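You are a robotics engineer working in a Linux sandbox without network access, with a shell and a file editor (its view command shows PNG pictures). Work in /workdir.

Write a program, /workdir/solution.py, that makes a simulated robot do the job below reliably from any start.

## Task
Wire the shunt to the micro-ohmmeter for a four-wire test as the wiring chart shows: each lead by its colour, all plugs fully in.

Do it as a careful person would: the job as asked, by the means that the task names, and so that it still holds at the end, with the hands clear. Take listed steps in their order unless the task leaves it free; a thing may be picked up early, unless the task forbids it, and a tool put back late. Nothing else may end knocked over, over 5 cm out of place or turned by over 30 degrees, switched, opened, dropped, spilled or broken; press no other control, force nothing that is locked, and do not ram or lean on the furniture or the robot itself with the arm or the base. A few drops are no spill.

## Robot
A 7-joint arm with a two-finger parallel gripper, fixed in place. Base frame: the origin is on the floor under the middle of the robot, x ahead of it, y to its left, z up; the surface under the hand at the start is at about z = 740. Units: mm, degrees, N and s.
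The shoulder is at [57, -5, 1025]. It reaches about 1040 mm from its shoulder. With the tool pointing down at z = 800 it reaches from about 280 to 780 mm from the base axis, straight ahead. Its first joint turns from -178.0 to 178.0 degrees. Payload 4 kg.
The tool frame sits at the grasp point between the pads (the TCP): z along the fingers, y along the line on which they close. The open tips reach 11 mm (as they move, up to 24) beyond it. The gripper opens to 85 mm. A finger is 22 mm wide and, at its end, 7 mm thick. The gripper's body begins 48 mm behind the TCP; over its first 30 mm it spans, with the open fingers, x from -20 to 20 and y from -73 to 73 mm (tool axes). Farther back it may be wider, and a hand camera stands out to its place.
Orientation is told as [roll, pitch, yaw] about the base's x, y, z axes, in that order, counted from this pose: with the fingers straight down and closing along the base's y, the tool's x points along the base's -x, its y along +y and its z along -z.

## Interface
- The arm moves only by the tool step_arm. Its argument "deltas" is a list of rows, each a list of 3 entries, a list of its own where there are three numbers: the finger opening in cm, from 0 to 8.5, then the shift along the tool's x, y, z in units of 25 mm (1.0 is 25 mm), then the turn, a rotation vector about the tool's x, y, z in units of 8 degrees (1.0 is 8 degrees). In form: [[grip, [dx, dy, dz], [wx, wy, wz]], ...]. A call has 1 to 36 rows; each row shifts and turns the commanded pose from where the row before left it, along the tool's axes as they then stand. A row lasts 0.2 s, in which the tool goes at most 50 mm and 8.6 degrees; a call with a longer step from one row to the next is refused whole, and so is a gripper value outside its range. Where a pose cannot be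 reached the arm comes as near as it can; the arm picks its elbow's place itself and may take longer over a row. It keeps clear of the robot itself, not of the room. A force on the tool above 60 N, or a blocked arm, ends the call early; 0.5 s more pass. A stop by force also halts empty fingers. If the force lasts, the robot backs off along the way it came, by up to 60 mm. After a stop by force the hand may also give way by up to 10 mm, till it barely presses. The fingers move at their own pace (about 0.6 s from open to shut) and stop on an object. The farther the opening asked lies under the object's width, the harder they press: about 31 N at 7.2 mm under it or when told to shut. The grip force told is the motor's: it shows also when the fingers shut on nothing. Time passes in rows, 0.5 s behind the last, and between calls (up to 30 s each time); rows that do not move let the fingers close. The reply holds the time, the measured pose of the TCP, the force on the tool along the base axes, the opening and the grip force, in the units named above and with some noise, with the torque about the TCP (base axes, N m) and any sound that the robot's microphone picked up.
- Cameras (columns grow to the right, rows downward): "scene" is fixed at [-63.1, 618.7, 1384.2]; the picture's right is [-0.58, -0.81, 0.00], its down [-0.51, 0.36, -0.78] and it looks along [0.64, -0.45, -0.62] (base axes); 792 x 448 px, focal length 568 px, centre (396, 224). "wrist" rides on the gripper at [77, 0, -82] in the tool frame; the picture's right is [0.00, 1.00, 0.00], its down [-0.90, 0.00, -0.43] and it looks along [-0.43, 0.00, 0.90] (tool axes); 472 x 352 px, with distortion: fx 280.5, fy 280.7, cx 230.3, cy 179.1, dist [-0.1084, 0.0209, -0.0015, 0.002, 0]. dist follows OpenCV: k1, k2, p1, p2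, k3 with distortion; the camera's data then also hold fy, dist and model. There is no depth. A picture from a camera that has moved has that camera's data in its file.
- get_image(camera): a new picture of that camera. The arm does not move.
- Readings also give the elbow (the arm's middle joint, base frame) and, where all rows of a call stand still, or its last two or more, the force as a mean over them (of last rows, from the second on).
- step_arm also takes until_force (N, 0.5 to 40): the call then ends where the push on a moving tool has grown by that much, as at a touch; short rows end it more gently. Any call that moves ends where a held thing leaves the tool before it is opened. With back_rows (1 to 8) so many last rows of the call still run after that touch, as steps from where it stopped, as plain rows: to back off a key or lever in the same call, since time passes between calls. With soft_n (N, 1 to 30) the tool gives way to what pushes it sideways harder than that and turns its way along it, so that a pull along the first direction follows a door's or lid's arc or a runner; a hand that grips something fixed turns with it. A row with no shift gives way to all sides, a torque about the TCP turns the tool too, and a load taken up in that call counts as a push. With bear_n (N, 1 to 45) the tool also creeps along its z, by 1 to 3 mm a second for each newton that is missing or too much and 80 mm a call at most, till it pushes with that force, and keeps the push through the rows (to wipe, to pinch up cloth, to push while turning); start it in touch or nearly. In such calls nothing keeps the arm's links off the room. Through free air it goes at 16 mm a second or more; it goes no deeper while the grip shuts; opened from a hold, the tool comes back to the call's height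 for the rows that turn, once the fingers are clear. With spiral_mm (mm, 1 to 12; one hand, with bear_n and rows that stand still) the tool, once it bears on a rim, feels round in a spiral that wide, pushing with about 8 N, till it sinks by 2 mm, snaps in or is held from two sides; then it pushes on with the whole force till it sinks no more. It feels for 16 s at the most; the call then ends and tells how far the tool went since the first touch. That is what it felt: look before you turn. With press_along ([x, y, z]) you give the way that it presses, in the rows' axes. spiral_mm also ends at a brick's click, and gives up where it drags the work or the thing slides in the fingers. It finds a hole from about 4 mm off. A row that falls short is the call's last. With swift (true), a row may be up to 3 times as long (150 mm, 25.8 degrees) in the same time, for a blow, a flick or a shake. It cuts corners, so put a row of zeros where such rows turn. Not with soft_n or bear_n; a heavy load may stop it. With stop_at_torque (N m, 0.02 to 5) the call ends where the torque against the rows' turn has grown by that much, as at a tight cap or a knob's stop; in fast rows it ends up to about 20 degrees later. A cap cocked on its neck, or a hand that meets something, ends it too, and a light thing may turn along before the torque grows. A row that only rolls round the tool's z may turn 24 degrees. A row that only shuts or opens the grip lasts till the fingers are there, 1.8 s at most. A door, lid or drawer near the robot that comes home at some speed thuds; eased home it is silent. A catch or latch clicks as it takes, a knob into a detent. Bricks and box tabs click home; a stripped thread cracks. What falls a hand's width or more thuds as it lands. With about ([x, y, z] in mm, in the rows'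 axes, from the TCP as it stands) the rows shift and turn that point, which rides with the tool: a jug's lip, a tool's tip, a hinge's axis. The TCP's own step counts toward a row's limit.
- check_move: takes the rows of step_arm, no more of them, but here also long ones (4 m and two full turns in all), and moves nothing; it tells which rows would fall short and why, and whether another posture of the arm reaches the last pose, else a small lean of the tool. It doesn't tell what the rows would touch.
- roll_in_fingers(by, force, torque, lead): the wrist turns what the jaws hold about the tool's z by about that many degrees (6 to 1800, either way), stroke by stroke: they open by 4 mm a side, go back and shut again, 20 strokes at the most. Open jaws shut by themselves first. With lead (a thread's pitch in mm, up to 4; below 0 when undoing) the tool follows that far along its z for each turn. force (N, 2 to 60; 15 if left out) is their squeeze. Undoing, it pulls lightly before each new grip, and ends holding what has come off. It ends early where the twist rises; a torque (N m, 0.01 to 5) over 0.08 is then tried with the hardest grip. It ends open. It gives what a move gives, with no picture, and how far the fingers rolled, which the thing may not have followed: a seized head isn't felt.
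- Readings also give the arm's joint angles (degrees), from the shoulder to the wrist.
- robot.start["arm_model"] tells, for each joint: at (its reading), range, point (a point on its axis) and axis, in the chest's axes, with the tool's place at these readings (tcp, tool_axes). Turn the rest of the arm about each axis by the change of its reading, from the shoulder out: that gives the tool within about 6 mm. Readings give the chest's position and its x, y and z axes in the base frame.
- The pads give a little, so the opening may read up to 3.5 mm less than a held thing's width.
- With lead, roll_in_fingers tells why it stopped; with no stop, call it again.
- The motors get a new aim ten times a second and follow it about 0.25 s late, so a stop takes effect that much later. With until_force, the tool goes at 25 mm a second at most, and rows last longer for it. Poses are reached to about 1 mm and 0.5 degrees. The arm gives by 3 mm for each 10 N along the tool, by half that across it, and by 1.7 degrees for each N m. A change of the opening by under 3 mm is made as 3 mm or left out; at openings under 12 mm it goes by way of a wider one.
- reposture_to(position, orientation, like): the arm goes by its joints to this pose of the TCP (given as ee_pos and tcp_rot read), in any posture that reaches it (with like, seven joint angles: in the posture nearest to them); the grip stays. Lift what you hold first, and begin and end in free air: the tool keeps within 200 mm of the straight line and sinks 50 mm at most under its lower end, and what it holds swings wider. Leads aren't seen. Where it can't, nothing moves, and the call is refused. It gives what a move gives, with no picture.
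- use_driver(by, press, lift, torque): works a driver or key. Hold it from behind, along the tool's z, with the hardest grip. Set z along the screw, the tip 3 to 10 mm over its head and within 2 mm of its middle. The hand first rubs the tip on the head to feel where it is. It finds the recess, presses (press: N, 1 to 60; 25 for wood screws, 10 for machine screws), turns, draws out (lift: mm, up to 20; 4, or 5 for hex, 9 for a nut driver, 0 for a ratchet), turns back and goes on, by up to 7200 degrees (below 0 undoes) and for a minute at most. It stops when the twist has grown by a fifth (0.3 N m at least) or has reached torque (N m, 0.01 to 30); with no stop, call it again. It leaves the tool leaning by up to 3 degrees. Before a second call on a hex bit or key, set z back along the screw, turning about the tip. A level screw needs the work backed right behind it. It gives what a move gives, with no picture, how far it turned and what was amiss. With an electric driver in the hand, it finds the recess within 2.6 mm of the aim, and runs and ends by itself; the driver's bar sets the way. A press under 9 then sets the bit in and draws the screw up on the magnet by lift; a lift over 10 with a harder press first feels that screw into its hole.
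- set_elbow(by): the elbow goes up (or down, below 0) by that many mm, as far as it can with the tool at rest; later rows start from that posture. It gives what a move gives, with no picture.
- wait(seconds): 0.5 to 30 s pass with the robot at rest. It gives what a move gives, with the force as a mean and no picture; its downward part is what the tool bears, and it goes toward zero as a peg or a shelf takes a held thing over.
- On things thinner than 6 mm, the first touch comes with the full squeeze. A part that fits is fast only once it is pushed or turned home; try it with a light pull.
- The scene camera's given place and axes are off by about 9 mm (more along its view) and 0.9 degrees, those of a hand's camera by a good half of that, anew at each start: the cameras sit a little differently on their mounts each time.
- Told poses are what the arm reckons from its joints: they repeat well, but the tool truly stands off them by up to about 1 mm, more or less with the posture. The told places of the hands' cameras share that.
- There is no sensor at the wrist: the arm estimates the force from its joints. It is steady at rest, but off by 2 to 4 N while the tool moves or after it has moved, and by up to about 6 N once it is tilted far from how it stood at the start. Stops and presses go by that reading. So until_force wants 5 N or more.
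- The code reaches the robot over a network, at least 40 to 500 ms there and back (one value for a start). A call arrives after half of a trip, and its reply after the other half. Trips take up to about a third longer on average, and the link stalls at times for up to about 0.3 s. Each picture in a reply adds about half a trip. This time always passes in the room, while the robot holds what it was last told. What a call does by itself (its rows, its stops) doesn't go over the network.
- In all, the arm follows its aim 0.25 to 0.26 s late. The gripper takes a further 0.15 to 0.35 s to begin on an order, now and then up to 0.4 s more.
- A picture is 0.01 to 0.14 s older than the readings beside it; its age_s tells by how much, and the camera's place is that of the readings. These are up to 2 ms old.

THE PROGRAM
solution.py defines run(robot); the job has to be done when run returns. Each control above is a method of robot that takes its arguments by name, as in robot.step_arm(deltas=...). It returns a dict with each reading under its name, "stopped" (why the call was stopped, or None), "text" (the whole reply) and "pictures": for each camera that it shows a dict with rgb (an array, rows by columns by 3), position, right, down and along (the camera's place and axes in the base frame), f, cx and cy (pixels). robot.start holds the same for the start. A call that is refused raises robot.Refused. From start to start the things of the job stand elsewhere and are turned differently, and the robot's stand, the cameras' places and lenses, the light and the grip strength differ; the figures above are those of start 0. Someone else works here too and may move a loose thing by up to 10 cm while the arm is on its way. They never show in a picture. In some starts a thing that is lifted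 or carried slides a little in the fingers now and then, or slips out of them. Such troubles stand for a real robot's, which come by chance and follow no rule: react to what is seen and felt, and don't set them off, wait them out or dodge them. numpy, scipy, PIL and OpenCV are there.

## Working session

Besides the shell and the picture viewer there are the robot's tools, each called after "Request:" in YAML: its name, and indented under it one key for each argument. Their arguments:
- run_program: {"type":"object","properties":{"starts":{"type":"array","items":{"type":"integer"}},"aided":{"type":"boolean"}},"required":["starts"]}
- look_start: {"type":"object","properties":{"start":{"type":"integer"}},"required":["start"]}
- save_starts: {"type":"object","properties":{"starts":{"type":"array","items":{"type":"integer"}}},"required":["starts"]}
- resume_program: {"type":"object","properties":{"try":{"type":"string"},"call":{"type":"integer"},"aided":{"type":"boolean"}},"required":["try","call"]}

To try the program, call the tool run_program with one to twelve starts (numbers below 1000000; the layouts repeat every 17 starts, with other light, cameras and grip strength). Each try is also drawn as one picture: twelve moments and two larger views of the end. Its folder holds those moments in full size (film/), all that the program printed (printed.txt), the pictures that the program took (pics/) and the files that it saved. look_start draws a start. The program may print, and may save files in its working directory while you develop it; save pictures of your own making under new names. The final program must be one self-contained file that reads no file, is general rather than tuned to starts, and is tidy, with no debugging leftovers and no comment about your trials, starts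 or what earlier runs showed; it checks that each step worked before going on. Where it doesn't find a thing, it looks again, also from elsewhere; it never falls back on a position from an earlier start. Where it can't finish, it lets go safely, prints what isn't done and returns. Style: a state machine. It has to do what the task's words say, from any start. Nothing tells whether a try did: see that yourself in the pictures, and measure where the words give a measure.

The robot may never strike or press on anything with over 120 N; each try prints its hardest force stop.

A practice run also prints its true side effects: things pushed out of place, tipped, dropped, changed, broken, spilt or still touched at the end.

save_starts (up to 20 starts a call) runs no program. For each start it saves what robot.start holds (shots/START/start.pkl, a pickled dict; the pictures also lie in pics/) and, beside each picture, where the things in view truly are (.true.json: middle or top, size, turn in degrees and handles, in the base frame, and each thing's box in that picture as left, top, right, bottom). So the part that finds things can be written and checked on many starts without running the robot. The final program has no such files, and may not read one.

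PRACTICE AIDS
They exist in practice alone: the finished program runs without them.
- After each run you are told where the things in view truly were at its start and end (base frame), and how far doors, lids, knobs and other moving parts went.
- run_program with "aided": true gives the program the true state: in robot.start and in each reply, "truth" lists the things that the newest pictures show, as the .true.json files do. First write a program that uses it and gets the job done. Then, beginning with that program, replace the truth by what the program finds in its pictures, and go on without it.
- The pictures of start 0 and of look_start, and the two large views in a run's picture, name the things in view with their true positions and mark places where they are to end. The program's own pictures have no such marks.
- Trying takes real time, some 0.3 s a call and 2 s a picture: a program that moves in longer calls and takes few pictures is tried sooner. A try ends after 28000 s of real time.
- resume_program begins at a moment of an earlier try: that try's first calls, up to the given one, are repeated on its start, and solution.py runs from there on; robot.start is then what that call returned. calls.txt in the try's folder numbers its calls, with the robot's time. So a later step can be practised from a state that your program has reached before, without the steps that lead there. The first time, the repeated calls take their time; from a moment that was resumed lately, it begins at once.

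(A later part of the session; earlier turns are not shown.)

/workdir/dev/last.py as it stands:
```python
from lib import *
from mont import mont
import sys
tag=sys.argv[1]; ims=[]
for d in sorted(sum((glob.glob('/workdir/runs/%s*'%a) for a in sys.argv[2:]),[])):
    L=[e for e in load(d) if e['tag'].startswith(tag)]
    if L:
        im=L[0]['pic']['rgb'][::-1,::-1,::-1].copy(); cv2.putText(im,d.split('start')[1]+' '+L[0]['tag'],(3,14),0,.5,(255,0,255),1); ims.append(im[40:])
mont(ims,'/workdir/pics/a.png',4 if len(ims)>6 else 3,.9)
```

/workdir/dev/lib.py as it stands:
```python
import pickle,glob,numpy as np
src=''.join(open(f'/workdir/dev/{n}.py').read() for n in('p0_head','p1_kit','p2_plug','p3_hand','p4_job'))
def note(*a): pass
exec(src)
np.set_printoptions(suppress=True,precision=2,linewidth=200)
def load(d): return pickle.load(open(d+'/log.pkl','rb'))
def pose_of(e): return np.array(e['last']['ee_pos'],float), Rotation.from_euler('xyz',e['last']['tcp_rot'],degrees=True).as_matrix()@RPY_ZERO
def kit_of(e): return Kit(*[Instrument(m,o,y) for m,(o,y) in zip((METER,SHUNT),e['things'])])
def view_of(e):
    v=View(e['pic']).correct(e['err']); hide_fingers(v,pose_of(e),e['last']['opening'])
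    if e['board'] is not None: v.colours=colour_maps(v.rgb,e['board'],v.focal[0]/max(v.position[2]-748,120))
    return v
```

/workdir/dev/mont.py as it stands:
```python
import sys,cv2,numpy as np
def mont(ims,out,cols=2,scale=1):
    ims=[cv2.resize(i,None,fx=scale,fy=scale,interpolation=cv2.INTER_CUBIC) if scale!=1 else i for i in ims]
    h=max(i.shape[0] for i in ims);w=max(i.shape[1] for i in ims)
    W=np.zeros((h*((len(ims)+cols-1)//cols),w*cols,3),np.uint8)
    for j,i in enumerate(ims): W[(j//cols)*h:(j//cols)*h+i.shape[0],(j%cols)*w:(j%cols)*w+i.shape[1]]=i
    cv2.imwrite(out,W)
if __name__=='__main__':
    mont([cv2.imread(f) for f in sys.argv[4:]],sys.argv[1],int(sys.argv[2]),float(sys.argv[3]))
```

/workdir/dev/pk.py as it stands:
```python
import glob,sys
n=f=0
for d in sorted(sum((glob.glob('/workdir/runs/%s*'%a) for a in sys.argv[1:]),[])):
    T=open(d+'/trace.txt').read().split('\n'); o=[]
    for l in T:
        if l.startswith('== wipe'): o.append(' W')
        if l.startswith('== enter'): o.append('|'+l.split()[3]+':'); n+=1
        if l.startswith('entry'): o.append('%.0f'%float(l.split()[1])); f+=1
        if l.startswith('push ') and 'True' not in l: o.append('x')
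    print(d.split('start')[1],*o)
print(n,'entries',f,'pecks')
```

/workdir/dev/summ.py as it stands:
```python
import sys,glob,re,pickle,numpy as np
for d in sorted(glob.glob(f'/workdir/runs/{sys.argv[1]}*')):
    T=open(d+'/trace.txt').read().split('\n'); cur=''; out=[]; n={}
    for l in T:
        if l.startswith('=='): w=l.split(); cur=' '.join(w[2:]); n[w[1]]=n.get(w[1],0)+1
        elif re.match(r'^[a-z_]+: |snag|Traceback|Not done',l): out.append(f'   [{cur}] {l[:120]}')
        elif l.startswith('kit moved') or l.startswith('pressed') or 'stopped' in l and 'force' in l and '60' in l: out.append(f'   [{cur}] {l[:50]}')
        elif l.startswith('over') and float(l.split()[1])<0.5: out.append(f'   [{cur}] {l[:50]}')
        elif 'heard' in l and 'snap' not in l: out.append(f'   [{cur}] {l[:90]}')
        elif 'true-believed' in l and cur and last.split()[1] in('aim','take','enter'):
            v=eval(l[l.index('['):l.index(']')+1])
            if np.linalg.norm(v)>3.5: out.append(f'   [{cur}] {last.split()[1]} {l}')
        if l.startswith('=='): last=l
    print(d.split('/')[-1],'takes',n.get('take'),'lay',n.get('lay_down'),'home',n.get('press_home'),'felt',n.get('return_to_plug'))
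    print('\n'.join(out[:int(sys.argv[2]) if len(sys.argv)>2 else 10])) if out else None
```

Request:
run_program:
  starts: [100,101,102,103,104,105,106,107,108,109]

```text
start 100: the program ran to its end; ended at 876 s after 491 calls; force stops 0; side effects: none; picture: runs/023_start100/film.png
truly, at the start (base frame, mm): red test lead middle [551.0, -7.0, 750.0]; red banana plug middle [422.0, 97.0, 754.0], turned 44.0 degrees; red banana plug middle [451.0, 125.0, 754.0], turned -136.0 degrees; black test lead middle [309.0, 359.0, 750.0]; black banana plug middle [408.0, 227.0, 754.0], turned -136.0 degrees; black banana plug middle [437.0, 255.0, 754.0], turned 45.0 degrees; yellow test lead middle [251.0, 303.0, 750.0]; yellow banana plug middle [351.0, 171.0, 754.0], turned -141.0 degrees; yellow banana plug middle [380.0, 199.0, 754.0], turned -137.0 degrees; blue test lead middle [609.0, 49.0, 750.0]; blue banana plug middle [480.0, 153.0, 754.0], turned -136.0 degrees; blue banana plug middle [509.0, 181.0, 754.0], turned -136.0 degrees; shunt kit board middle [476.0, 221.0, 744.0], turned -46.0 degrees; mounted shunt middle [641.0, 178.0, 770.0], turned -46.0 degrees; micro-ohmmeter middle [446.0, 379.0, 775.0], turned -46.0 degrees; wiring chart middle [697.0, 379.0, 873.0], turned -45.0 degrees
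truly, at the end (base frame, mm): red test lead middle [442.0, 323.0, 824.0]; red banana plug middle [563.0, 229.0, 791.0], turned -7.0 degrees; red banana plug middle [382.0, 414.0, 815.0], turned -22.0 degrees; black test lead middle [528.0, 254.0, 817.0]; black banana plug middle [413.0, 380.0, 815.0], turned -88.0 degrees; black banana plug middle [688.0, 100.0, 791.0], turned -85.0 degrees; yellow test lead middle [475.0, 276.0, 819.0]; yellow banana plug middle [445.0, 347.0, 815.0], turned -86.0 degrees; yellow banana plug middle [602.0, 190.0, 791.0], turned -80.0 degrees; blue test lead middle [508.0, 224.0, 801.0]; blue banana plug middle [650.0, 139.0, 791.0], turned 22.0 degrees; blue banana plug middle [477.0, 314.0, 815.0], turned 81.0 degrees; shunt kit board middle [476.0, 221.0, 744.0], turned -46.0 degrees; micro-ohmmeter middle [446.0, 380.0, 775.0], turned -46.0 degrees; mounted shunt middle [640.0, 178.0, 770.0], turned -46.0 degrees; wiring chart middle [697.0, 379.0, 873.0], turned -45.0 degrees
8 {'I+': 1}

start 101: the program ran to its end; ended at 663 s after 405 calls; force stops 0; side effects: none; picture: runs/023_start101/film.png
truly, at the start (base frame, mm): red test lead middle [606.0, 18.0, 750.0]; red banana plug middle [473.0, 117.0, 754.0], turned 47.0 degrees; red banana plug middle [501.0, 146.0, 754.0], turned -134.0 degrees; black test lead middle [349.0, 374.0, 750.0]; black banana plug middle [454.0, 246.0, 754.0], turned -134.0 degrees; black banana plug middle [482.0, 275.0, 754.0], turned 47.0 degrees; yellow test lead middle [294.0, 316.0, 750.0]; yellow banana plug middle [399.0, 188.0, 754.0], turned -139.0 degrees; yellow banana plug middle [426.0, 217.0, 754.0], turned -134.0 degrees; blue test lead middle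 [661.0, 76.0, 750.0]; blue banana plug middle [529.0, 175.0, 754.0], turned -134.0 degrees; blue banana plug middle [556.0, 204.0, 754.0], turned -134.0 degrees
truly, at the end (base frame, mm): red test lead middle [492.0, 289.0, 813.0]; red banana plug middle [609.0, 254.0, 791.0], turned 0.0 degrees; red banana plug middle [420.0, 431.0, 815.0], turned -59.0 degrees; black test lead middle [577.0, 285.0, 819.0]; black banana plug middle [453.0, 399.0, 815.0], turned -83.0 degrees; black banana plug middle [739.0, 130.0, 791.0], turned -81.0 degrees; yellow test lead middle [521.0, 302.0, 816.0]; yellow banana plug middle [486.0, 367.0, 815.0], turned -79.0 degrees; yellow banana plug middle [649.0, 216.0, 791.0], turned -78.0 degrees; blue test lead middle [585.0, 247.0, 817.0]; blue banana plug middle [700.0, 168.0, 791.0], turned 27.0 degrees; blue banana plug middle [520.0, 336.0, 815.0], turned 11.0 degrees; shunt kit board middle [522.0, 243.0, 744.0], turned -44.0 degrees; micro-ohmmeter middle [486.0, 400.0, 775.0], turned -44.0 degrees; mounted shunt middle [688.0, 206.0, 770.0], turned -44.0 degrees; wiring chart middle [732.0, 414.0, 873.0], turned -45.0 degrees
8 {}

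start 102: the program ran to its end; ended at 592 s after 373 calls; force stops 0; side effects: none; picture: runs/023_start102/film.png
truly, at the start (base frame, mm): red test lead middle [605.0, 95.0, 750.0]; red banana plug middle [475.0, 197.0, 754.0], turned 45.0 degrees; red banana plug middle [503.0, 225.0, 754.0], turned -135.0 degrees; black test lead middle [356.0, 457.0, 750.0]; black banana plug middle [458.0, 326.0, 754.0], turned -135.0 degrees; black banana plug middle [487.0, 355.0, 754.0], turned 45.0 degrees; yellow test lead middle [300.0, 400.0, 750.0]; yellow banana plug middle [402.0, 270.0, 754.0], turned -135.0 degrees; yellow banana plug middle [430.0, 298.0, 754.0], turned -135.0 degrees; blue test lead middle [662.0, 152.0, 750.0]; blue banana plug middle [531.0, 254.0, 754.0], turned -135.0 degrees; blue banana plug middle [560.0, 282.0, 754.0], turned -135.0 degrees; shunt kit board middle [527.0, 322.0, 744.0], turned -45.0 degrees
truly, at the end (base frame, mm): red test lead middle [498.0, 374.0, 819.0]; red banana plug middle [614.0, 331.0, 791.0], turned -7.0 degrees; red banana plug middle [429.0, 512.0, 815.0], turned 37.0 degrees; black test lead middle [582.0, 363.0, 818.0]; black banana plug middle [461.0, 480.0, 815.0], turned -90.0 degrees; black banana plug middle [741.0, 204.0, 791.0], turned -92.0 degrees; yellow test lead middle [526.0, 381.0, 816.0]; yellow banana plug middle [494.0, 447.0, 815.0], turned -89.0 degrees; yellow banana plug middle [653.0, 292.0, 790.0], turned -81.0 degrees; blue test lead middle [636.0, 279.0, 815.0]; blue banana plug middle [702.0, 243.0, 790.0], turned 4.0 degrees; blue banana plug middle [526.0, 415.0, 815.0], turned 25.0 degrees; shunt kit board middle [527.0, 322.0, 744.0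], turned -45.0 degrees; micro-ohmmeter middle [494.0, 480.0, 775.0], turned -45.0 degrees; mounted shunt middle [692.0, 282.0, 770.0], turned -45.0 degrees; wiring chart middle [732.0, 485.0, 873.0], turned -45.0 degrees
8 {}

start 103: the program ran to its end; ended at 686 s after 395 calls; force stops 0; side effects: none; picture: runs/023_start103/film.png
truly, at the start (base frame, mm): red test lead middle [463.0, 74.0, 750.0]; red banana plug middle [334.0, 177.0, 754.0], turned 45.0 degrees; red banana plug middle [363.0, 206.0, 754.0], turned -136.0 degrees; black test lead middle [219.0, 438.0, 750.0]; black banana plug middle [319.0, 307.0, 754.0], turned -136.0 degrees; black banana plug middle [348.0, 335.0, 754.0], turned 45.0 degrees; yellow test lead middle [162.0, 382.0, 750.0]; yellow banana plug middle [262.0, 251.0, 754.0], turned -141.0 degrees; yellow banana plug middle [291.0, 279.0, 754.0], turned -136.0 degrees; blue test lead middle [521.0, 130.0, 750.0]; blue banana plug middle [391.0, 233.0, 754.0], turned -136.0 degrees; blue banana plug middle [420.0, 261.0, 754.0], turned -136.0 degrees; micro-ohmmeter middle [356.0, 460.0, 775.0], turned -46.0 degrees; shunt kit board middle [387.0, 302.0, 744.0], turned -46.0 degrees
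truly, at the end (base frame, mm): red test lead middle [360.0, 355.0, 818.0]; red banana plug middle [475.0, 310.0, 791.0], turned 1.0 degrees; red banana plug middle [291.0, 493.0, 815.0], turned 39.0 degrees; black test lead middle [444.0, 343.0, 819.0]; black banana plug middle [323.0, 460.0, 815.0], turned -83.0 degrees; black banana plug middle [601.0, 182.0, 791.0], turned -80.0 degrees; yellow test lead middle [386.0, 363.0, 816.0]; yellow banana plug middle [356.0, 428.0, 815.0], turned -77.0 degrees; yellow banana plug middle [513.0, 271.0, 791.0], turned -78.0 degrees; blue test lead middle [499.0, 258.0, 816.0]; blue banana plug middle [562.0, 221.0, 791.0], turned 5.0 degrees; blue banana plug middle [388.0, 395.0, 815.0], turned 20.0 degrees; shunt kit board middle [388.0, 302.0, 744.0], turned -46.0 degrees; micro-ohmmeter middle [356.0, 460.0, 775.0], turned -46.0 degrees; mounted shunt middle [552.0, 260.0, 770.0], turned -46.0 degrees; wiring chart middle [591.0, 485.0, 873.0], turned -45.0 degrees
8 {}

start 104: the program ran to its end; ended at 605 s after 370 calls; force stops 0; side effects: none; picture: runs/023_start104/film.png
truly, at the start (base frame, mm): red test lead middle [485.0, 122.0, 750.0]; red banana plug middle [354.0, 224.0, 754.0], turned 45.0 degrees; red banana plug middle [383.0, 253.0, 754.0], turned -135.0 degrees; black test lead middle [236.0, 484.0, 750.0]; black banana plug middle [338.0, 354.0, 754.0], turned -135.0 degrees; black banana plug middle [366.0, 382.0, 754.0], turned 45.0 degrees; yellow test lead middle [180.0, 428.0, 750.0]; yellow banana plug middle [282.0, 297.0, 754.0], turned -140.0 degrees; yellow banana plug middle [310.0, 325.0, 754.0], turned -136.0 degrees; blue test lead middle [541.0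, 179.0, 750.0]; blue banana plug middle [411.0, 281.0, 754.0], turned -135.0 degrees; blue banana plug middle [439.0, 309.0, 754.0], turned -136.0 degrees; micro-ohmmeter middle [373.0, 507.0, 775.0], turned -45.0 degrees
truly, at the end (base frame, mm): red test lead middle [380.0, 399.0, 817.0]; red banana plug middle [493.0, 359.0, 791.0], turned 3.0 degrees; red banana plug middle [308.0, 540.0, 815.0], turned 29.0 degrees; black test lead middle [460.0, 388.0, 819.0]; black banana plug middle [341.0, 507.0, 815.0], turned -79.0 degrees; black banana plug middle [620.0, 232.0, 791.0], turned -78.0 degrees; yellow test lead middle [383.0, 421.0, 815.0]; yellow banana plug middle [373.0, 475.0, 815.0], turned -87.0 degrees; yellow banana plug middle [532.0, 320.0, 791.0], turned -79.0 degrees; blue test lead middle [515.0, 306.0, 815.0]; blue banana plug middle [582.0, 270.0, 791.0], turned 0.0 degrees; blue banana plug middle [406.0, 442.0, 815.0], turned 19.0 degrees; shunt kit board middle [406.0, 349.0, 744.0], turned -45.0 degrees; micro-ohmmeter middle [373.0, 507.0, 775.0], turned -45.0 degrees; mounted shunt middle [571.0, 309.0, 770.0], turned -45.0 degrees; wiring chart middle [626.0, 520.0, 873.0], turned -45.0 degrees
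8 {}

start 105: the program ran to its end; ended at 602 s after 372 calls; force stops 0; side effects: none; picture: runs/023_start105/film.png
truly, at the start (base frame, mm): red test lead middle [584.0, 88.0, 750.0]; red banana plug middle [456.0, 194.0, 754.0], turned 44.0 degrees; red banana plug middle [485.0, 221.0, 754.0], turned -137.0 degrees; black test lead middle [345.0, 456.0, 750.0]; black banana plug middle [443.0, 324.0, 754.0], turned -137.0 degrees; black banana plug middle [472.0, 351.0, 754.0], turned 44.0 degrees; yellow test lead middle [287.0, 401.0, 750.0]; yellow banana plug middle [385.0, 269.0, 754.0], turned -142.0 degrees; yellow banana plug middle [414.0, 296.0, 754.0], turned -137.0 degrees; blue test lead middle [642.0, 144.0, 750.0]; blue banana plug middle [514.0, 249.0, 754.0], turned -137.0 degrees; blue banana plug middle [543.0, 276.0, 754.0], turned -137.0 degrees; shunt kit board middle [511.0, 317.0, 744.0], turned -46.0 degrees; mounted shunt middle [675.0, 273.0, 770.0], turned -46.0 degrees
truly, at the end (base frame, mm): red test lead middle [486.0, 369.0, 818.0]; red banana plug middle [599.0, 324.0, 791.0], turned -5.0 degrees; red banana plug middle [419.0, 510.0, 815.0], turned 25.0 degrees; black test lead middle [568.0, 357.0, 818.0]; black banana plug middle [450.0, 477.0, 814.0], turned -83.0 degrees; black banana plug middle [723.0, 194.0, 791.0], turned -77.0 degrees; yellow test lead middle [513.0, 377.0, 816.0]; yellow banana plug middle [482.0, 443.0, 815.0], turned -80.0 degrees; yellow banana plug middle [637.0, 284.0, 791.0], turned -83.0 degrees; blue test lead middle [623.0, 270.0, 814.0]; blue banana plug middle [685.0, 234.0, 791.0], turned 8.0 degrees; blue banana plug middle [513.0, 410.0, 815.0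], turned 19.0 degrees; shunt kit board middle [512.0, 317.0, 744.0], turned -46.0 degrees; micro-ohmmeter middle [483.0, 476.0, 775.0], turned -46.0 degrees; mounted shunt middle [675.0, 273.0, 770.0], turned -46.0 degrees; wiring chart middle [732.0, 485.0, 873.0], turned -45.0 degrees
8 {}

start 106: the program ran to its end; ended at 633 s after 396 calls; force stops 0; side effects: none; picture: runs/023_start106/film.png
truly, at the start (base frame, mm): red test lead middle [605.0, 166.0, 750.0]; red banana plug middle [475.0, 268.0, 754.0], turned 45.0 degrees; red banana plug middle [503.0, 296.0, 754.0], turned -135.0 degrees; black test lead middle [356.0, 527.0, 750.0]; black banana plug middle [458.0, 397.0, 754.0], turned -135.0 degrees; black banana plug middle [487.0, 426.0, 754.0], turned 45.0 degrees; yellow test lead middle [300.0, 471.0, 750.0]; yellow banana plug middle [402.0, 341.0, 754.0], turned -135.0 degrees; yellow banana plug middle [430.0, 369.0, 754.0], turned -135.0 degrees; blue test lead middle [662.0, 223.0, 750.0]; blue banana plug middle [531.0, 324.0, 754.0], turned -135.0 degrees; blue banana plug middle [560.0, 353.0, 754.0], turned -135.0 degrees; mounted shunt middle [691.0, 352.0, 770.0], turned -45.0 degrees; shunt kit board middle [527.0, 393.0, 744.0], turned -45.0 degrees
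truly, at the end (base frame, mm): red test lead middle [500.0, 445.0, 818.0]; red banana plug middle [614.0, 402.0, 791.0], turned 3.0 degrees; red banana plug middle [429.0, 583.0, 815.0], turned 39.0 degrees; black test lead middle [582.0, 434.0, 818.0]; black banana plug middle [461.0, 551.0, 815.0], turned -90.0 degrees; black banana plug middle [741.0, 275.0, 791.0], turned -83.0 degrees; yellow test lead middle [526.0, 453.0, 816.0]; yellow banana plug middle [494.0, 518.0, 815.0], turned -81.0 degrees; yellow banana plug middle [653.0, 363.0, 791.0], turned -80.0 degrees; blue test lead middle [642.0, 348.0, 814.0]; blue banana plug middle [702.0, 314.0, 791.0], turned 14.0 degrees; blue banana plug middle [526.0, 486.0, 815.0], turned 23.0 degrees; shunt kit board middle [527.0, 393.0, 744.0], turned -45.0 degrees; micro-ohmmeter middle [494.0, 551.0, 775.0], turned -45.0 degrees; mounted shunt middle [692.0, 353.0, 770.0], turned -45.0 degrees; wiring chart middle [732.0, 556.0, 873.0], turned -45.0 degrees
8 {}

start 107: the program ran to its end; ended at 681 s after 347 calls; force stops 0; side effects: none; picture: runs/023_start107/film.png
truly, at the start (base frame, mm): red test lead middle [534.0, 149.0, 750.0]; red banana plug middle [406.0, 253.0, 754.0], turned 44.0 degrees; red banana plug middle [435.0, 281.0, 754.0], turned -137.0 degrees; black test lead middle [293.0, 515.0, 750.0]; black banana plug middle [393.0, 383.0, 754.0], turned -136.0 degrees; black banana plug middle [421.0, 411.0, 754.0], turned 44.0 degrees; yellow test lead middle [236.0, 460.0, 750.0]; yellow banana plug middle [335.0, 328.0, 754.0], turned -141.0 degrees; yellow banana plug middle [364.0, 355.0, 754.0], turned -137.0 degrees; blue test lead middle [592.0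, 204.0, 750.0]; blue banana plug middle [464.0, 309.0, 754.0], turned -137.0 degrees; blue banana plug middle [493.0, 336.0, 754.0], turned -137.0 degrees
truly, at the end (base frame, mm): red test lead middle [435.0, 432.0, 820.0]; red banana plug middle [548.0, 385.0, 791.0], turned -6.0 degrees; red banana plug middle [367.0, 569.0, 815.0], turned 40.0 degrees; black test lead middle [517.0, 417.0, 817.0]; black banana plug middle [398.0, 536.0, 815.0], turned -94.0 degrees; black banana plug middle [672.0, 255.0, 791.0], turned -97.0 degrees; yellow test lead middle [463.0, 435.0, 816.0]; yellow banana plug middle [430.0, 503.0, 815.0], turned -87.0 degrees; yellow banana plug middle [586.0, 345.0, 790.0], turned -87.0 degrees; blue test lead middle [575.0, 329.0, 813.0]; blue banana plug middle [634.0, 294.0, 791.0], turned 6.0 degrees; blue banana plug middle [462.0, 470.0, 815.0], turned 19.0 degrees; shunt kit board middle [461.0, 377.0, 744.0], turned -46.0 degrees; micro-ohmmeter middle [431.0, 536.0, 775.0], turned -46.0 degrees; mounted shunt middle [624.0, 333.0, 770.0], turned -46.0 degrees; wiring chart middle [662.0, 556.0, 873.0], turned -45.0 degrees
8 {}

start 108: the program ran to its end; ended at 645 s after 364 calls; force stops 0; side effects: none; picture: runs/023_start108/film.png
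truly, at the start (base frame, mm): red test lead middle [517.0, 89.0, 750.0]; red banana plug middle [385.0, 190.0, 754.0], turned 46.0 degrees; red banana plug middle [413.0, 219.0, 754.0], turned -135.0 degrees; black test lead middle [264.0, 448.0, 750.0]; black banana plug middle [368.0, 319.0, 754.0], turned -135.0 degrees; black banana plug middle [396.0, 348.0, 754.0], turned 46.0 degrees; yellow test lead middle [209.0, 391.0, 750.0]; yellow banana plug middle [312.0, 262.0, 754.0], turned -139.0 degrees; yellow banana plug middle [340.0, 291.0, 754.0], turned -135.0 degrees; blue test lead middle [573.0, 147.0, 750.0]; blue banana plug middle [441.0, 247.0, 754.0], turned -135.0 degrees; blue banana plug middle [469.0, 276.0, 754.0], turned -135.0 degrees; micro-ohmmeter middle [401.0, 473.0, 775.0], turned -44.0 degrees; shunt kit board middle [436.0, 315.0, 744.0], turned -44.0 degrees; mounted shunt middle [601.0, 277.0, 770.0], turned -44.0 degrees; wiring chart middle [661.0, 485.0, 873.0], turned -45.0 degrees
truly, at the end (base frame, mm): red test lead middle [407.0, 367.0, 818.0]; red banana plug middle [523.0, 326.0, 791.0], turned -1.0 degrees; red banana plug middle [335.0, 505.0, 815.0], turned 34.0 degrees; black test lead middle [492.0, 357.0, 819.0]; black banana plug middle [368.0, 472.0, 814.0], turned -87.0 degrees; black banana plug middle [651.0, 200.0, 791.0], turned -90.0 degrees; yellow test lead middle [435.0, 374.0, 816.0]; yellow banana plug middle [401.0, 440.0, 815.0], turned -87.0 degrees; yellow banana plug middle [562.0, 287.0, 791.0], turned -79.0 degrees; blue test lead middle [544.0, 274.0, 815.0]; blue banana plug middle [612.0, 238.0, 790.0], turned 4.0 degrees; blue banana plug middle [434.0, 408.0, 815.0], turned 19.0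 degrees; shunt kit board middle [436.0, 315.0, 744.0], turned -44.0 degrees; micro-ohmmeter middle [401.0, 473.0, 775.0], turned -44.0 degrees; mounted shunt middle [601.0, 277.0, 770.0], turned -44.0 degrees; wiring chart middle [661.0, 485.0, 873.0], turned -45.0 degrees
8 {}

start 109: the program ran to its end; ended at 632 s after 378 calls; force stops 1, the hardest at 60 N; side effects: none; picture: runs/023_start109/film.png
truly, at the start (base frame, mm): red test lead middle [534.0, 166.0, 750.0]; red banana plug middle [404.0, 268.0, 754.0], turned 45.0 degrees; red banana plug middle [432.0, 296.0, 754.0], turned -135.0 degrees; black test lead middle [286.0, 527.0, 750.0]; black banana plug middle [388.0, 397.0, 754.0], turned -135.0 degrees; black banana plug middle [416.0, 426.0, 754.0], turned 45.0 degrees; yellow test lead middle [229.0, 471.0, 750.0]; yellow banana plug middle [331.0, 341.0, 754.0], turned -135.0 degrees; yellow banana plug middle [359.0, 369.0, 754.0], turned -135.0 degrees; blue test lead middle [591.0, 222.0, 750.0]; blue banana plug middle [461.0, 324.0, 754.0], turned -135.0 degrees; blue banana plug middle [489.0, 353.0, 754.0], turned -135.0 degrees; mounted shunt middle [621.0, 352.0, 770.0], turned -45.0 degrees; shunt kit board middle [456.0, 393.0, 744.0], turned -45.0 degrees
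truly, at the end (base frame, mm): red test lead middle [434.0, 448.0, 818.0]; red banana plug middle [543.0, 402.0, 791.0], turned 3.0 degrees; red banana plug middle [358.0, 583.0, 815.0], turned 37.0 degrees; black test lead middle [508.0, 429.0, 817.0]; black banana plug middle [390.0, 551.0, 815.0], turned -89.0 degrees; black banana plug middle [670.0, 275.0, 791.0], turned -83.0 degrees; yellow test lead middle [432.0, 468.0, 813.0]; yellow banana plug middle [423.0, 518.0, 815.0], turned -93.0 degrees; yellow banana plug middle [582.0, 363.0, 791.0], turned -78.0 degrees; blue test lead middle [571.0, 349.0, 813.0]; blue banana plug middle [631.0, 314.0, 791.0], turned 13.0 degrees; blue banana plug middle [455.0, 486.0, 815.0], turned 24.0 degrees; shunt kit board middle [456.0, 393.0, 744.0], turned -45.0 degrees; micro-ohmmeter middle [423.0, 551.0, 775.0], turned -45.0 degrees; mounted shunt middle [621.0, 353.0, 770.0], turned -45.0 degrees; wiring chart middle [661.0, 556.0, 873.0], turned -45.0 degrees
8 {}
```

```bash
cd /workdir/dev; python3 summ.py 023 20 | cut -c1-150; python3 pk.py 023; grep -B6 -A4 "60 N" /workdir/runs/023_start109/trace.txt | cut -c1-200 | head -24
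```

```text
023_start100 takes 11 lay 3 home 1 felt None
   [black I- @74] pressed 30.19 8.8 True 
   [red I+ @420] push: the pin isn't in I+
023_start101 takes 10 lay 2 home None felt None
023_start102 takes 9 lay 1 home None felt None
023_start103 takes 9 lay 1 home None felt None
023_start104 takes 9 lay 1 home None felt None
023_start105 takes 9 lay 1 home None felt None
023_start106 takes 9 lay 1 home None felt None
023_start107 takes 9 lay 1 home None felt None
023_start108 takes 9 lay 1 home None felt None
023_start109 takes 9 lay 1 home 1 felt None
   [yellow U+ @166]     step_arm ['heard: snap', 'stopped in row 2: th
   [yellow U+ @166] pressed 31.31 8.0 True 
100 |I-: -5 x |C2: -10 |U+: -12 |P1: -11 |P2: -11 |C1: 0 1 -5  W |U-: -6 |I+: -0 -0 -2 -0 -0 -1 -1 -1 -2 -6 x |I+: -0 0 -10
101 |I-: -2 -9 |C2: -2 -12 |U+: -6 |P1: -6 |P2: -12 |C1: -12  W |U-: -2 -6 |I+: -3 -2 -2 -2 -7
102 |I-: -9 |C2: -0 -0 -10 |U+: -12 |P1: -4 |P2: -6 |C1: -9  W |U-: -7 |I+: -12
103 |I-: -2 -3 -2 -13 |C2: -11 |U+: -3 |P1: -2 -6 |P2: -1 -3 -1 -1 -12 |C1: -1 -0 -1 -0 -11  W |U-: -12 |I+: -0 -8
104 |I-: -10 |C2: -11 |U+: -5 |P1: -1 -11 |P2: -2 -12 |C1: -9  W |U-: -8 |I+: -7
105 |I-: -1 -6 |C2: -9 |U+: -2 -12 |P1: -2 -12 |P2: -2 -6 |C1: -3 -12  W |U-: -11 |I+: -3
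106 |I-: -5 |C2: -4 |U+: -1 -0 -6 |P1: -12 |P2: -7 |C1: -3 -1 -2 -3  W |U-: -5 |I+: -7
107 |I-: -10 |C2: -10 |U+: -12 |P1: -11 |P2: -12 |C1: -13  W |U-: -6 |I+: -11
108 |I-: -5 |C2: -6 |U+: -7 |P1: -13 |P2: -7 |C1: -7  W |U-: -12 |I+: -12
109 |I-: -9 |C2: -9 |U+: -6 x |P1: -6 |P2: -9 |C1: -8 |U-: -6 |I+: -7
81 entries 128 pecks
entry -6.2 0 0 [0.5, 2.0, 0.2] False 
== push yellow U+ @147
push -22.63 [0.5, 3.9, -1.2] False 
sideways 0.6 
== press_home yellow U+ @166
shoulder 35.71 8.0 
    step_arm ['heard: snap', 'stopped in row 2: the force on the tool passed its limit at 60 N (the readings are from after the stop); the commanded pose is now the measured one']
pressed 31.31 8.0 True 
== release yellow U+ @177
== choose yellow U+ @180
== check_kit yellow P1 @180
```

```bash
cd /workdir/dev; python3 last.py finish 023
```

```text
(no output)
```

View /workdir/pics/a.png

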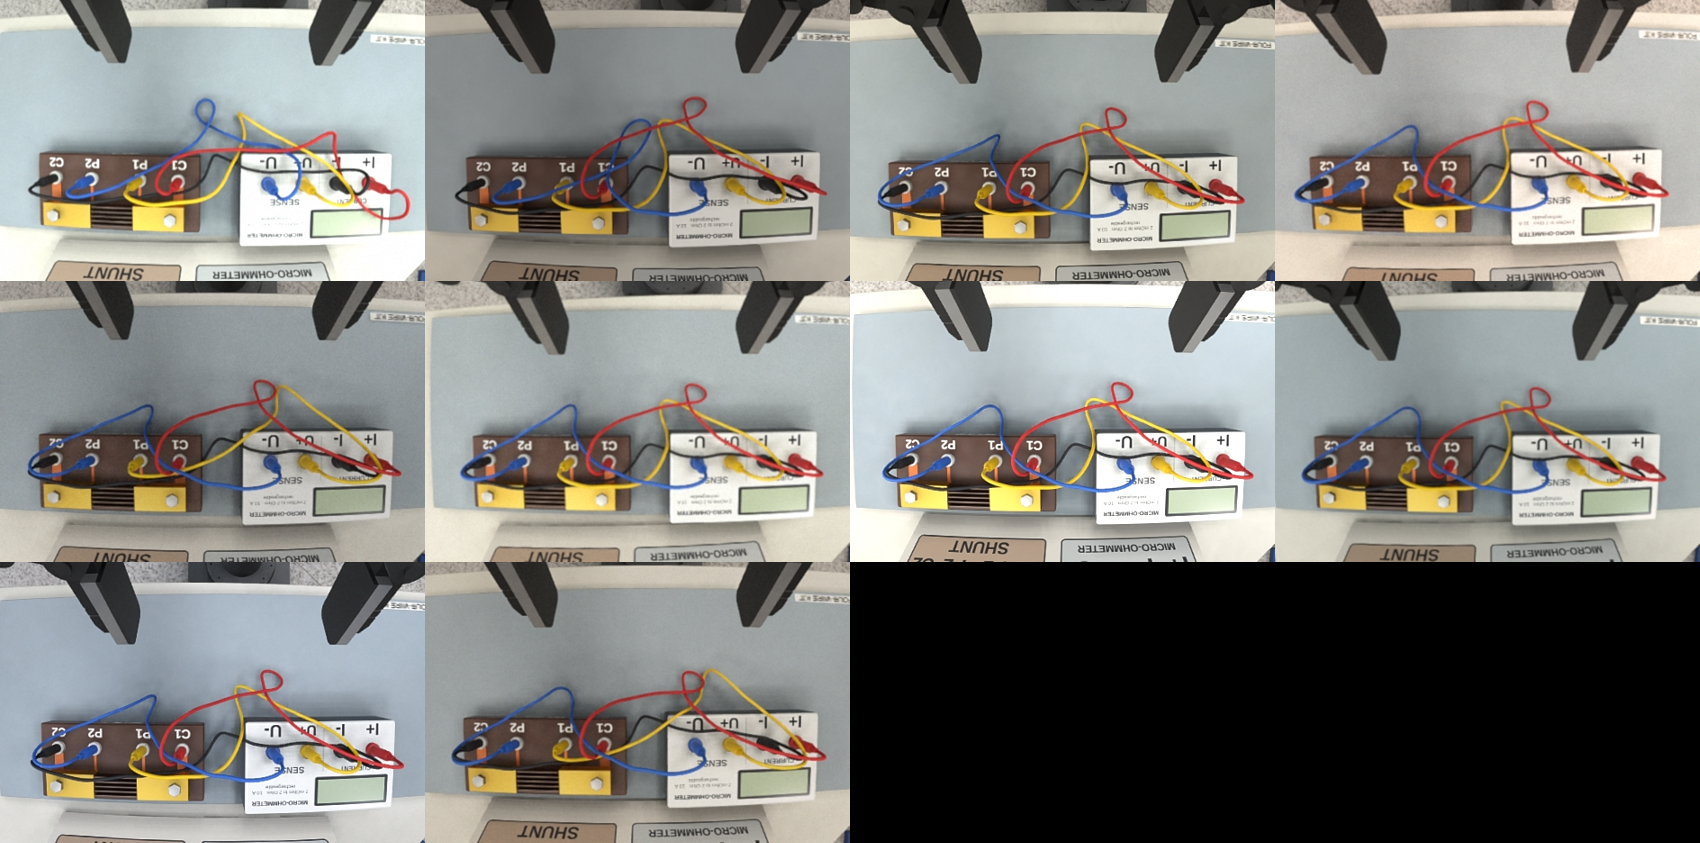

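```bash
cd /workdir/dev; ls; cat mk.sh; wc -l p*.py dbg.py; cat p0_head.py
```

```text
base.py
bias.py
cam.py
col.py
crops.py
dbg.py
e1.py
e10.py
e11.py
e2.py
e3.py
e4.py
e5.py
e6.npy
e6.py
e7.py
e8.py
e9.py
ed.py
ent.py
jumps.py
kin.py
last.py
lib.py
m1.py
mk.sh
mont.py
old
p0_head.py
p1_kit.py
p2_plug.py
p3_hand.py
p4_job.py
pj.py
pk.py
res.py
show.py
summ.py
t1.py
t2.py
t3.py
x_arm.py
xh.py
zoom.py
cd /workdir/dev; cat p0_head.py p1_kit.py p2_plug.py p3_hand.py p4_job.py dbg.py > ../solution.py; python3 -m py_compile ../solution.py
  151 p0_head.py
  108 p1_kit.py
  291 p2_plug.py
  235 p3_hand.py
  574 p4_job.py
   11 pj.py
   11 pk.py
   54 dbg.py
 1435 total
"""Wire the shunt to the micro-ohmmeter for a four-wire test.

The plugs lie flat and the sockets face up, so each plug is taken with the hand leaning one way
and pushed in with the hand leaning the other way. Units are mm, degrees and N, in the base frame.
"""
import collections
import math

import cv2
import numpy as np
from scipy import ndimage
from scipy.optimize import least_squares
from scipy.spatial.transform import Rotation

UP = np.array([0.0, 0.0, 1.0])
TABLE_Z = 740.0
BOARD_THICKNESS = 8.0

# The two instruments in their own frames: x along the row of sockets, y from the front to the
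# back, the origin in the middle of the row at the level of the sockets' faces.
METER = dict(name="meter", height=55.0, sockets={"I+": -69.0, "I-": -23.0, "U+": 23.0, "U-": 69.0},
             boxes=[((-105, -43, -55), (105, 82, -4))])
SHUNT = dict(name="shunt", height=31.0, sockets={"C1": -90.0, "P1": -35.0, "P2": 35.0, "C2": 90.0},
             boxes=[((-120, -36, -32), (120, 74, -4)), ((-100, 25, -5), (100, 65, 12))])
SHUNT_ON_BOARD = (145.0, 68.0)
BOARD_HALF = (360.0, 160.0)
CHART_FOOT, CHART_LEAN = 175.0, math.radians(33)

# A plug, in distances behind its pin's tip: the pin, then the barrel, then a taper to the cord.
PIN, GRIP_DEPTH, PLUG_LENGTH, RADIUS = 17.0, 36.0, 57.0, 6.5


# ---------------------------------------------------------------- geometry

def unit(v):
    v = np.asarray(v, float)
    return v / np.linalg.norm(v)


def turn(rotvec):
    return Rotation.from_rotvec(rotvec).as_matrix()


def turn_between(a, b):
    """The rotation vector that takes orientation a to b, in a's axes."""
    return Rotation.from_matrix(a.T @ b).as_rotvec()


def level(angle):
    """The horizontal unit vector at this angle (radians) from the base's x."""
    return np.array([math.cos(angle), math.sin(angle), 0.0])


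def bearing(v):
    return math.atan2(v[1], v[0])


def hand_axes(heading, tilt):
    """Tool axes with the camera side toward heading and the fingers tilted that way from straight down."""
    h, t = level(bearing(heading)), math.radians(tilt)
    z = math.sin(t) * h - math.cos(t) * UP
    x = math.cos(t) * h + math.sin(t) * UP
    return np.column_stack([x, np.cross(z, x), z])


class Instrument:
    """The meter or the shunt where it stands."""

    def __init__(self, model, origin, yaw):
        self.model, self.origin, self.yaw = model, np.array(origin, float), yaw
        self.axes = np.column_stack([level(yaw), level(yaw + math.pi / 2), UP])

    def at(self, local):
        return self.origin + np.asarray(local, float) @ self.axes.T

    def socket(self, name):
        return self.at([self.model["sockets"][name], 0, 0])

    def beside(self):
        """A point half way to where the other instrument should stand."""
        return self.at([140 if self.model is METER else -140, -30, 0])


# ---------------------------------------------------------------- cameras

class View:
    """A picture with the place of its camera."""

    def __init__(self, picture):
        self.rgb = np.ascontiguousarray(picture["rgb"]).astype(np.float32)
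        left, _, right = np.linalg.svd(np.column_stack([picture["right"], picture["down"], picture["along"]]))
        self.told = np.array(picture["position"], float), left @ right
        self.position, self.axes = self.told
        self.focal = np.array([picture["f"], picture.get("fy", picture["f"])], float)
        self.centre = np.array([picture["cx"], picture["cy"]], float)
        self.dist = np.array(picture.get("dist", np.zeros(5)), float)
        self.open = np.ones(self.rgb.shape[:2], np.float32)  # 0 where the hand hides the view
        self.colours = None
        self._rays = None

    def correct(self, error):
        """Apply the mount's error: a shift and a rotation vector in the camera's axes."""
        position, axes = self.told
        self.position, self.axes = position + axes @ error[:3], axes @ turn(error[3:])
        return self

    def project(self, points):
        q = (np.asarray(points, float) - self.position) @ self.axes
        depth = np.maximum(q[..., 2], 1e-3)
        x, y = np.clip(q[..., 0] / depth, -3, 3), np.clip(q[..., 1] / depth, -3, 3)
        k1, k2, p1, p2, k3 = self.dist
        r = x * x + y * y
        g = 1 + r * (k1 + r * (k2 + r * k3))
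        return np.stack([x * g + 2 * p1 * x * y + p2 * (r + 2 * x * x),
                         y * g + p1 * (r + 2 * y * y) + 2 * p2 * x * y], -1) * self.focal + self.centre

    def rays(self):
        """The direction in which each pixel looks."""
        if self._rays is None:
            pixels = np.indices(self.open.shape, float)[::-1].reshape(2, -1).T
            matrix = np.array([[self.focal[0], 0, self.centre[0]], [0, self.focal[1], self.centre[1]], [0, 0, 1]])
            flat = cv2.undistortPoints(np.ascontiguousarray(pixels)[:, None], matrix, self.dist)[:, 0]
            self._rays = np.column_stack([flat, np.ones(len(flat))]).reshape(*self.open.shape, 3)
        return self._rays @ self.axes.T

    def shows(self, points, margin=2):
        px = self.project(points)
        return np.all((px >= margin) & (px <= np.array(self.rgb.shape[1::-1]) - 1 - margin), -1)

    def sample(self, points, image=None):
        """The picture's values at these points in space."""
        px = self.project(points).astype(np.float32)
        grid = px.reshape(-1, px.shape[-2], 2) if px.ndim > 1 else px.reshape(1, 1, 2)
        image = self.rgb if image is None else image
        values = cv2.remap(image, grid, None, cv2.INTER_LINEAR, borderMode=cv2.BORDER_REPLICATE)
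        return values.reshape(px.shape[:-1] + image.shape[2:])


def level_grid(centre, half, step):
    """A square of points on the horizontal plane through centre; x runs along the columns."""
    ticks = np.arange(-half, half + step / 2, step)
    x, y = np.meshgrid(ticks, ticks)
    return np.asarray(centre, float) + np.stack([x, y, np.zeros_like(x)], -1)


def tints(rgb):
    """How red, yellow, blue and bright each value is, whatever the strength of the light."""
    r, g, b = np.moveaxis(np.log(np.asarray(rgb, np.float32) + 12), -1, 0)
    return dict(red=r - np.maximum(g, b), yellow=np.minimum(r, g) - b - 0.5 * np.abs(r - g),
                blue=b - (r + g) / 2, bright=(r + g + b) / 3)
```

```bash
cd /workdir/dev; cat p1_kit.py
```

```text
# ---------------------------------------------------------------- finding the instruments

def spots(values, grid, step, count=25):
    """The places where a socket-sized spot stands out most from its surroundings."""
    response = cv2.GaussianBlur(values, None, 4 / step) - cv2.GaussianBlur(values, None, 12 / step)
    peaks = np.argwhere((response == ndimage.maximum_filter(response, int(16 / step))) & (response > 0.03))
    peaks = peaks[np.argsort(-response[tuple(peaks.T)])[:count]]
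    return grid[tuple(peaks.T)]


def likeness(view, thing):
    """How well the picture agrees with the instrument standing there: from 0.1 up it does."""
    angles = np.arange(12) * math.pi / 6
    ring = np.stack([np.cos(angles), np.sin(angles), 0 * angles], -1)
    sockets = np.array([thing.socket(name) for name in thing.model["sockets"]])[:, None]
    if not view.shows(sockets).all():
        return -1.0
    face = tints(view.sample(sockets + 5.5 * ring))
    around = tints(view.sample(sockets + 15 * ring - 5 * UP))
    gain = {key: np.median(face[key], 1) - np.median(around[key], 1) for key in face}
    if thing.model is METER:
        marks = [gain["red"][0], -gain["bright"][1], gain["yellow"][2], gain["blue"][3]]
        plate = tints(view.sample(thing.at([[x, 22, -5] for x in range(-90, 91, 6)])))
        front = tints(view.sample(thing.at([[x, -48, -40] for x in range(-90, 91, 6)])))
        stains = np.maximum(np.maximum(plate["red"], plate["yellow"]), plate["blue"])
        plain = 0.35 - np.percentile(stains, 95) + np.median(stains)
        return float(min(np.min(marks), plain, np.median(plate["bright"]) - np.median(front["bright"])))
    brass = tints(view.sample(thing.at([[x, 38, 8] for x in (-88, -60, -45, 45, 60, 88)])))
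    brown = np.median(around["red"])
    return float(min(np.min(gain["bright"]), np.median(brass["yellow"]), 4 * brown))


def find_instrument(view, model, centre, half):
    """The meter or the shunt within half of centre, or None. Its outer sockets give the candidates."""
    step = 2.5
    grid = level_grid([centre[0], centre[1], TABLE_Z + BOARD_THICKNESS + model["height"]], half, step)
    tint = tints(view.sample(grid))
    inside = view.shows(grid)
    keys, count = (("red", "blue"), 40) if model is METER else (("bright", "bright"), 80)
    firsts, lasts = (spots(np.where(inside, tint[key], np.median(tint[key])), grid, step, count) for key in keys)
    span = 2 * max(model["sockets"].values())
    best, best_score = None, 0.1
    for first in firsts:
        for last in lasts[np.abs(np.linalg.norm(lasts - first, axis=1) - span) < 0.07 * span]:
            thing = Instrument(model, (first + last) / 2, bearing(last - first))
            score = likeness(view, thing)
            if score > best_score:
                best, best_score = thing, score
    return best


def find_hole(view, guess, reach):
    """The middle of the socket's hole within reach of guess, on its level, or None.

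    The hole is the point from which the brightness rises in every direction at the hole's radius.
    """
    step, pad = 0.25, 16
    grid = level_grid(guess, reach + pad * step, step)
    if not view.shows(level_grid(guess, 6, 6)).all():
        return None
    light = cv2.GaussianBlur(view.sample(grid).mean(-1), None, 0.3 / step)
    slope_y, slope_x = np.gradient(light, step)
    y, x = np.mgrid[-pad:pad + 1, -pad:pad + 1] * step
    radius = np.maximum(np.hypot(x, y), step)
    rises = []
    for angle in np.arange(6) * math.pi / 3:
        sector = np.exp(-0.5 * ((radius - 2.0) / 0.4) ** 2 + 4 * np.cos(np.arctan2(y, x) - angle))
        sector /= sector.sum() * radius
        rises.append(cv2.filter2D(slope_x, -1, sector * x) + cv2.filter2D(slope_y, -1, sector * y))
    least, rise = np.min(rises, 0), np.mean(rises, 0)
    inner = least[pad:-pad, pad:-pad]
    row, col = np.array(np.unravel_index(np.argmax(inner), inner.shape)) + pad
    if least[row, col] < max(5.0, 0.45 * rise[row, col]):
        return None
    row, col = np.array([row, col]) - 3 + np.unravel_index(np.argmax(rise[row - 3:row + 4, col - 3:col + 4]), (7, 7))
    shift = [peak_offset(rise[row, col - 1:col + 2]), peak_offset(rise[row - 1:row + 2, col]), 0]
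    return grid[row, col] + step * np.array(shift)


def peak_offset(three):
    """Where the parabola through three values has its top, in steps from the middle one."""
    bend = three[0] - 2 * three[1] + three[2]
    return float(np.clip((three[0] - three[2]) / (2 * bend), -1, 1)) if bend < 0 else 0.0


def calibrate(sightings, things):
    """Fit the hand camera's mount error and the instruments' places to the holes seen in several views.

    A sighting is (view, index of the instrument, socket, pixel). Gives the error, the instruments
    and each sighting's misfit in pixels.
    """
    def unpack(x):
        return [Instrument(t.model, x[6 + 4 * i:9 + 4 * i], x[9 + 4 * i]) for i, t in enumerate(things)]

    def misfits(x):
        placed = unpack(x)
        for view in {s[0] for s in sightings}:
            view.correct(x[:6])
        seen = [(view.project(placed[i].socket(name)) - pixel) / 0.3 for view, i, name, pixel in sightings]
        return np.concatenate(seen + [x[:3] / 5, x[3:6] / 0.01])

    start = np.concatenate([np.zeros(6)] + [[*t.origin, t.yaw] for t in things])
    scale = np.array([1, 1, 1, 0.005, 0.005, 0.005] + [1, 1, 1, 0.01] * len(things))
    fit = least_squares(misfits, start, x_scale=scale)
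    fit = least_squares(misfits, fit.x, x_scale=scale, loss="soft_l1", f_scale=2)
    return fit.x[:6], unpack(fit.x), 0.3 * np.linalg.norm(misfits(fit.x)[:-6].reshape(-1, 2), axis=1)
```

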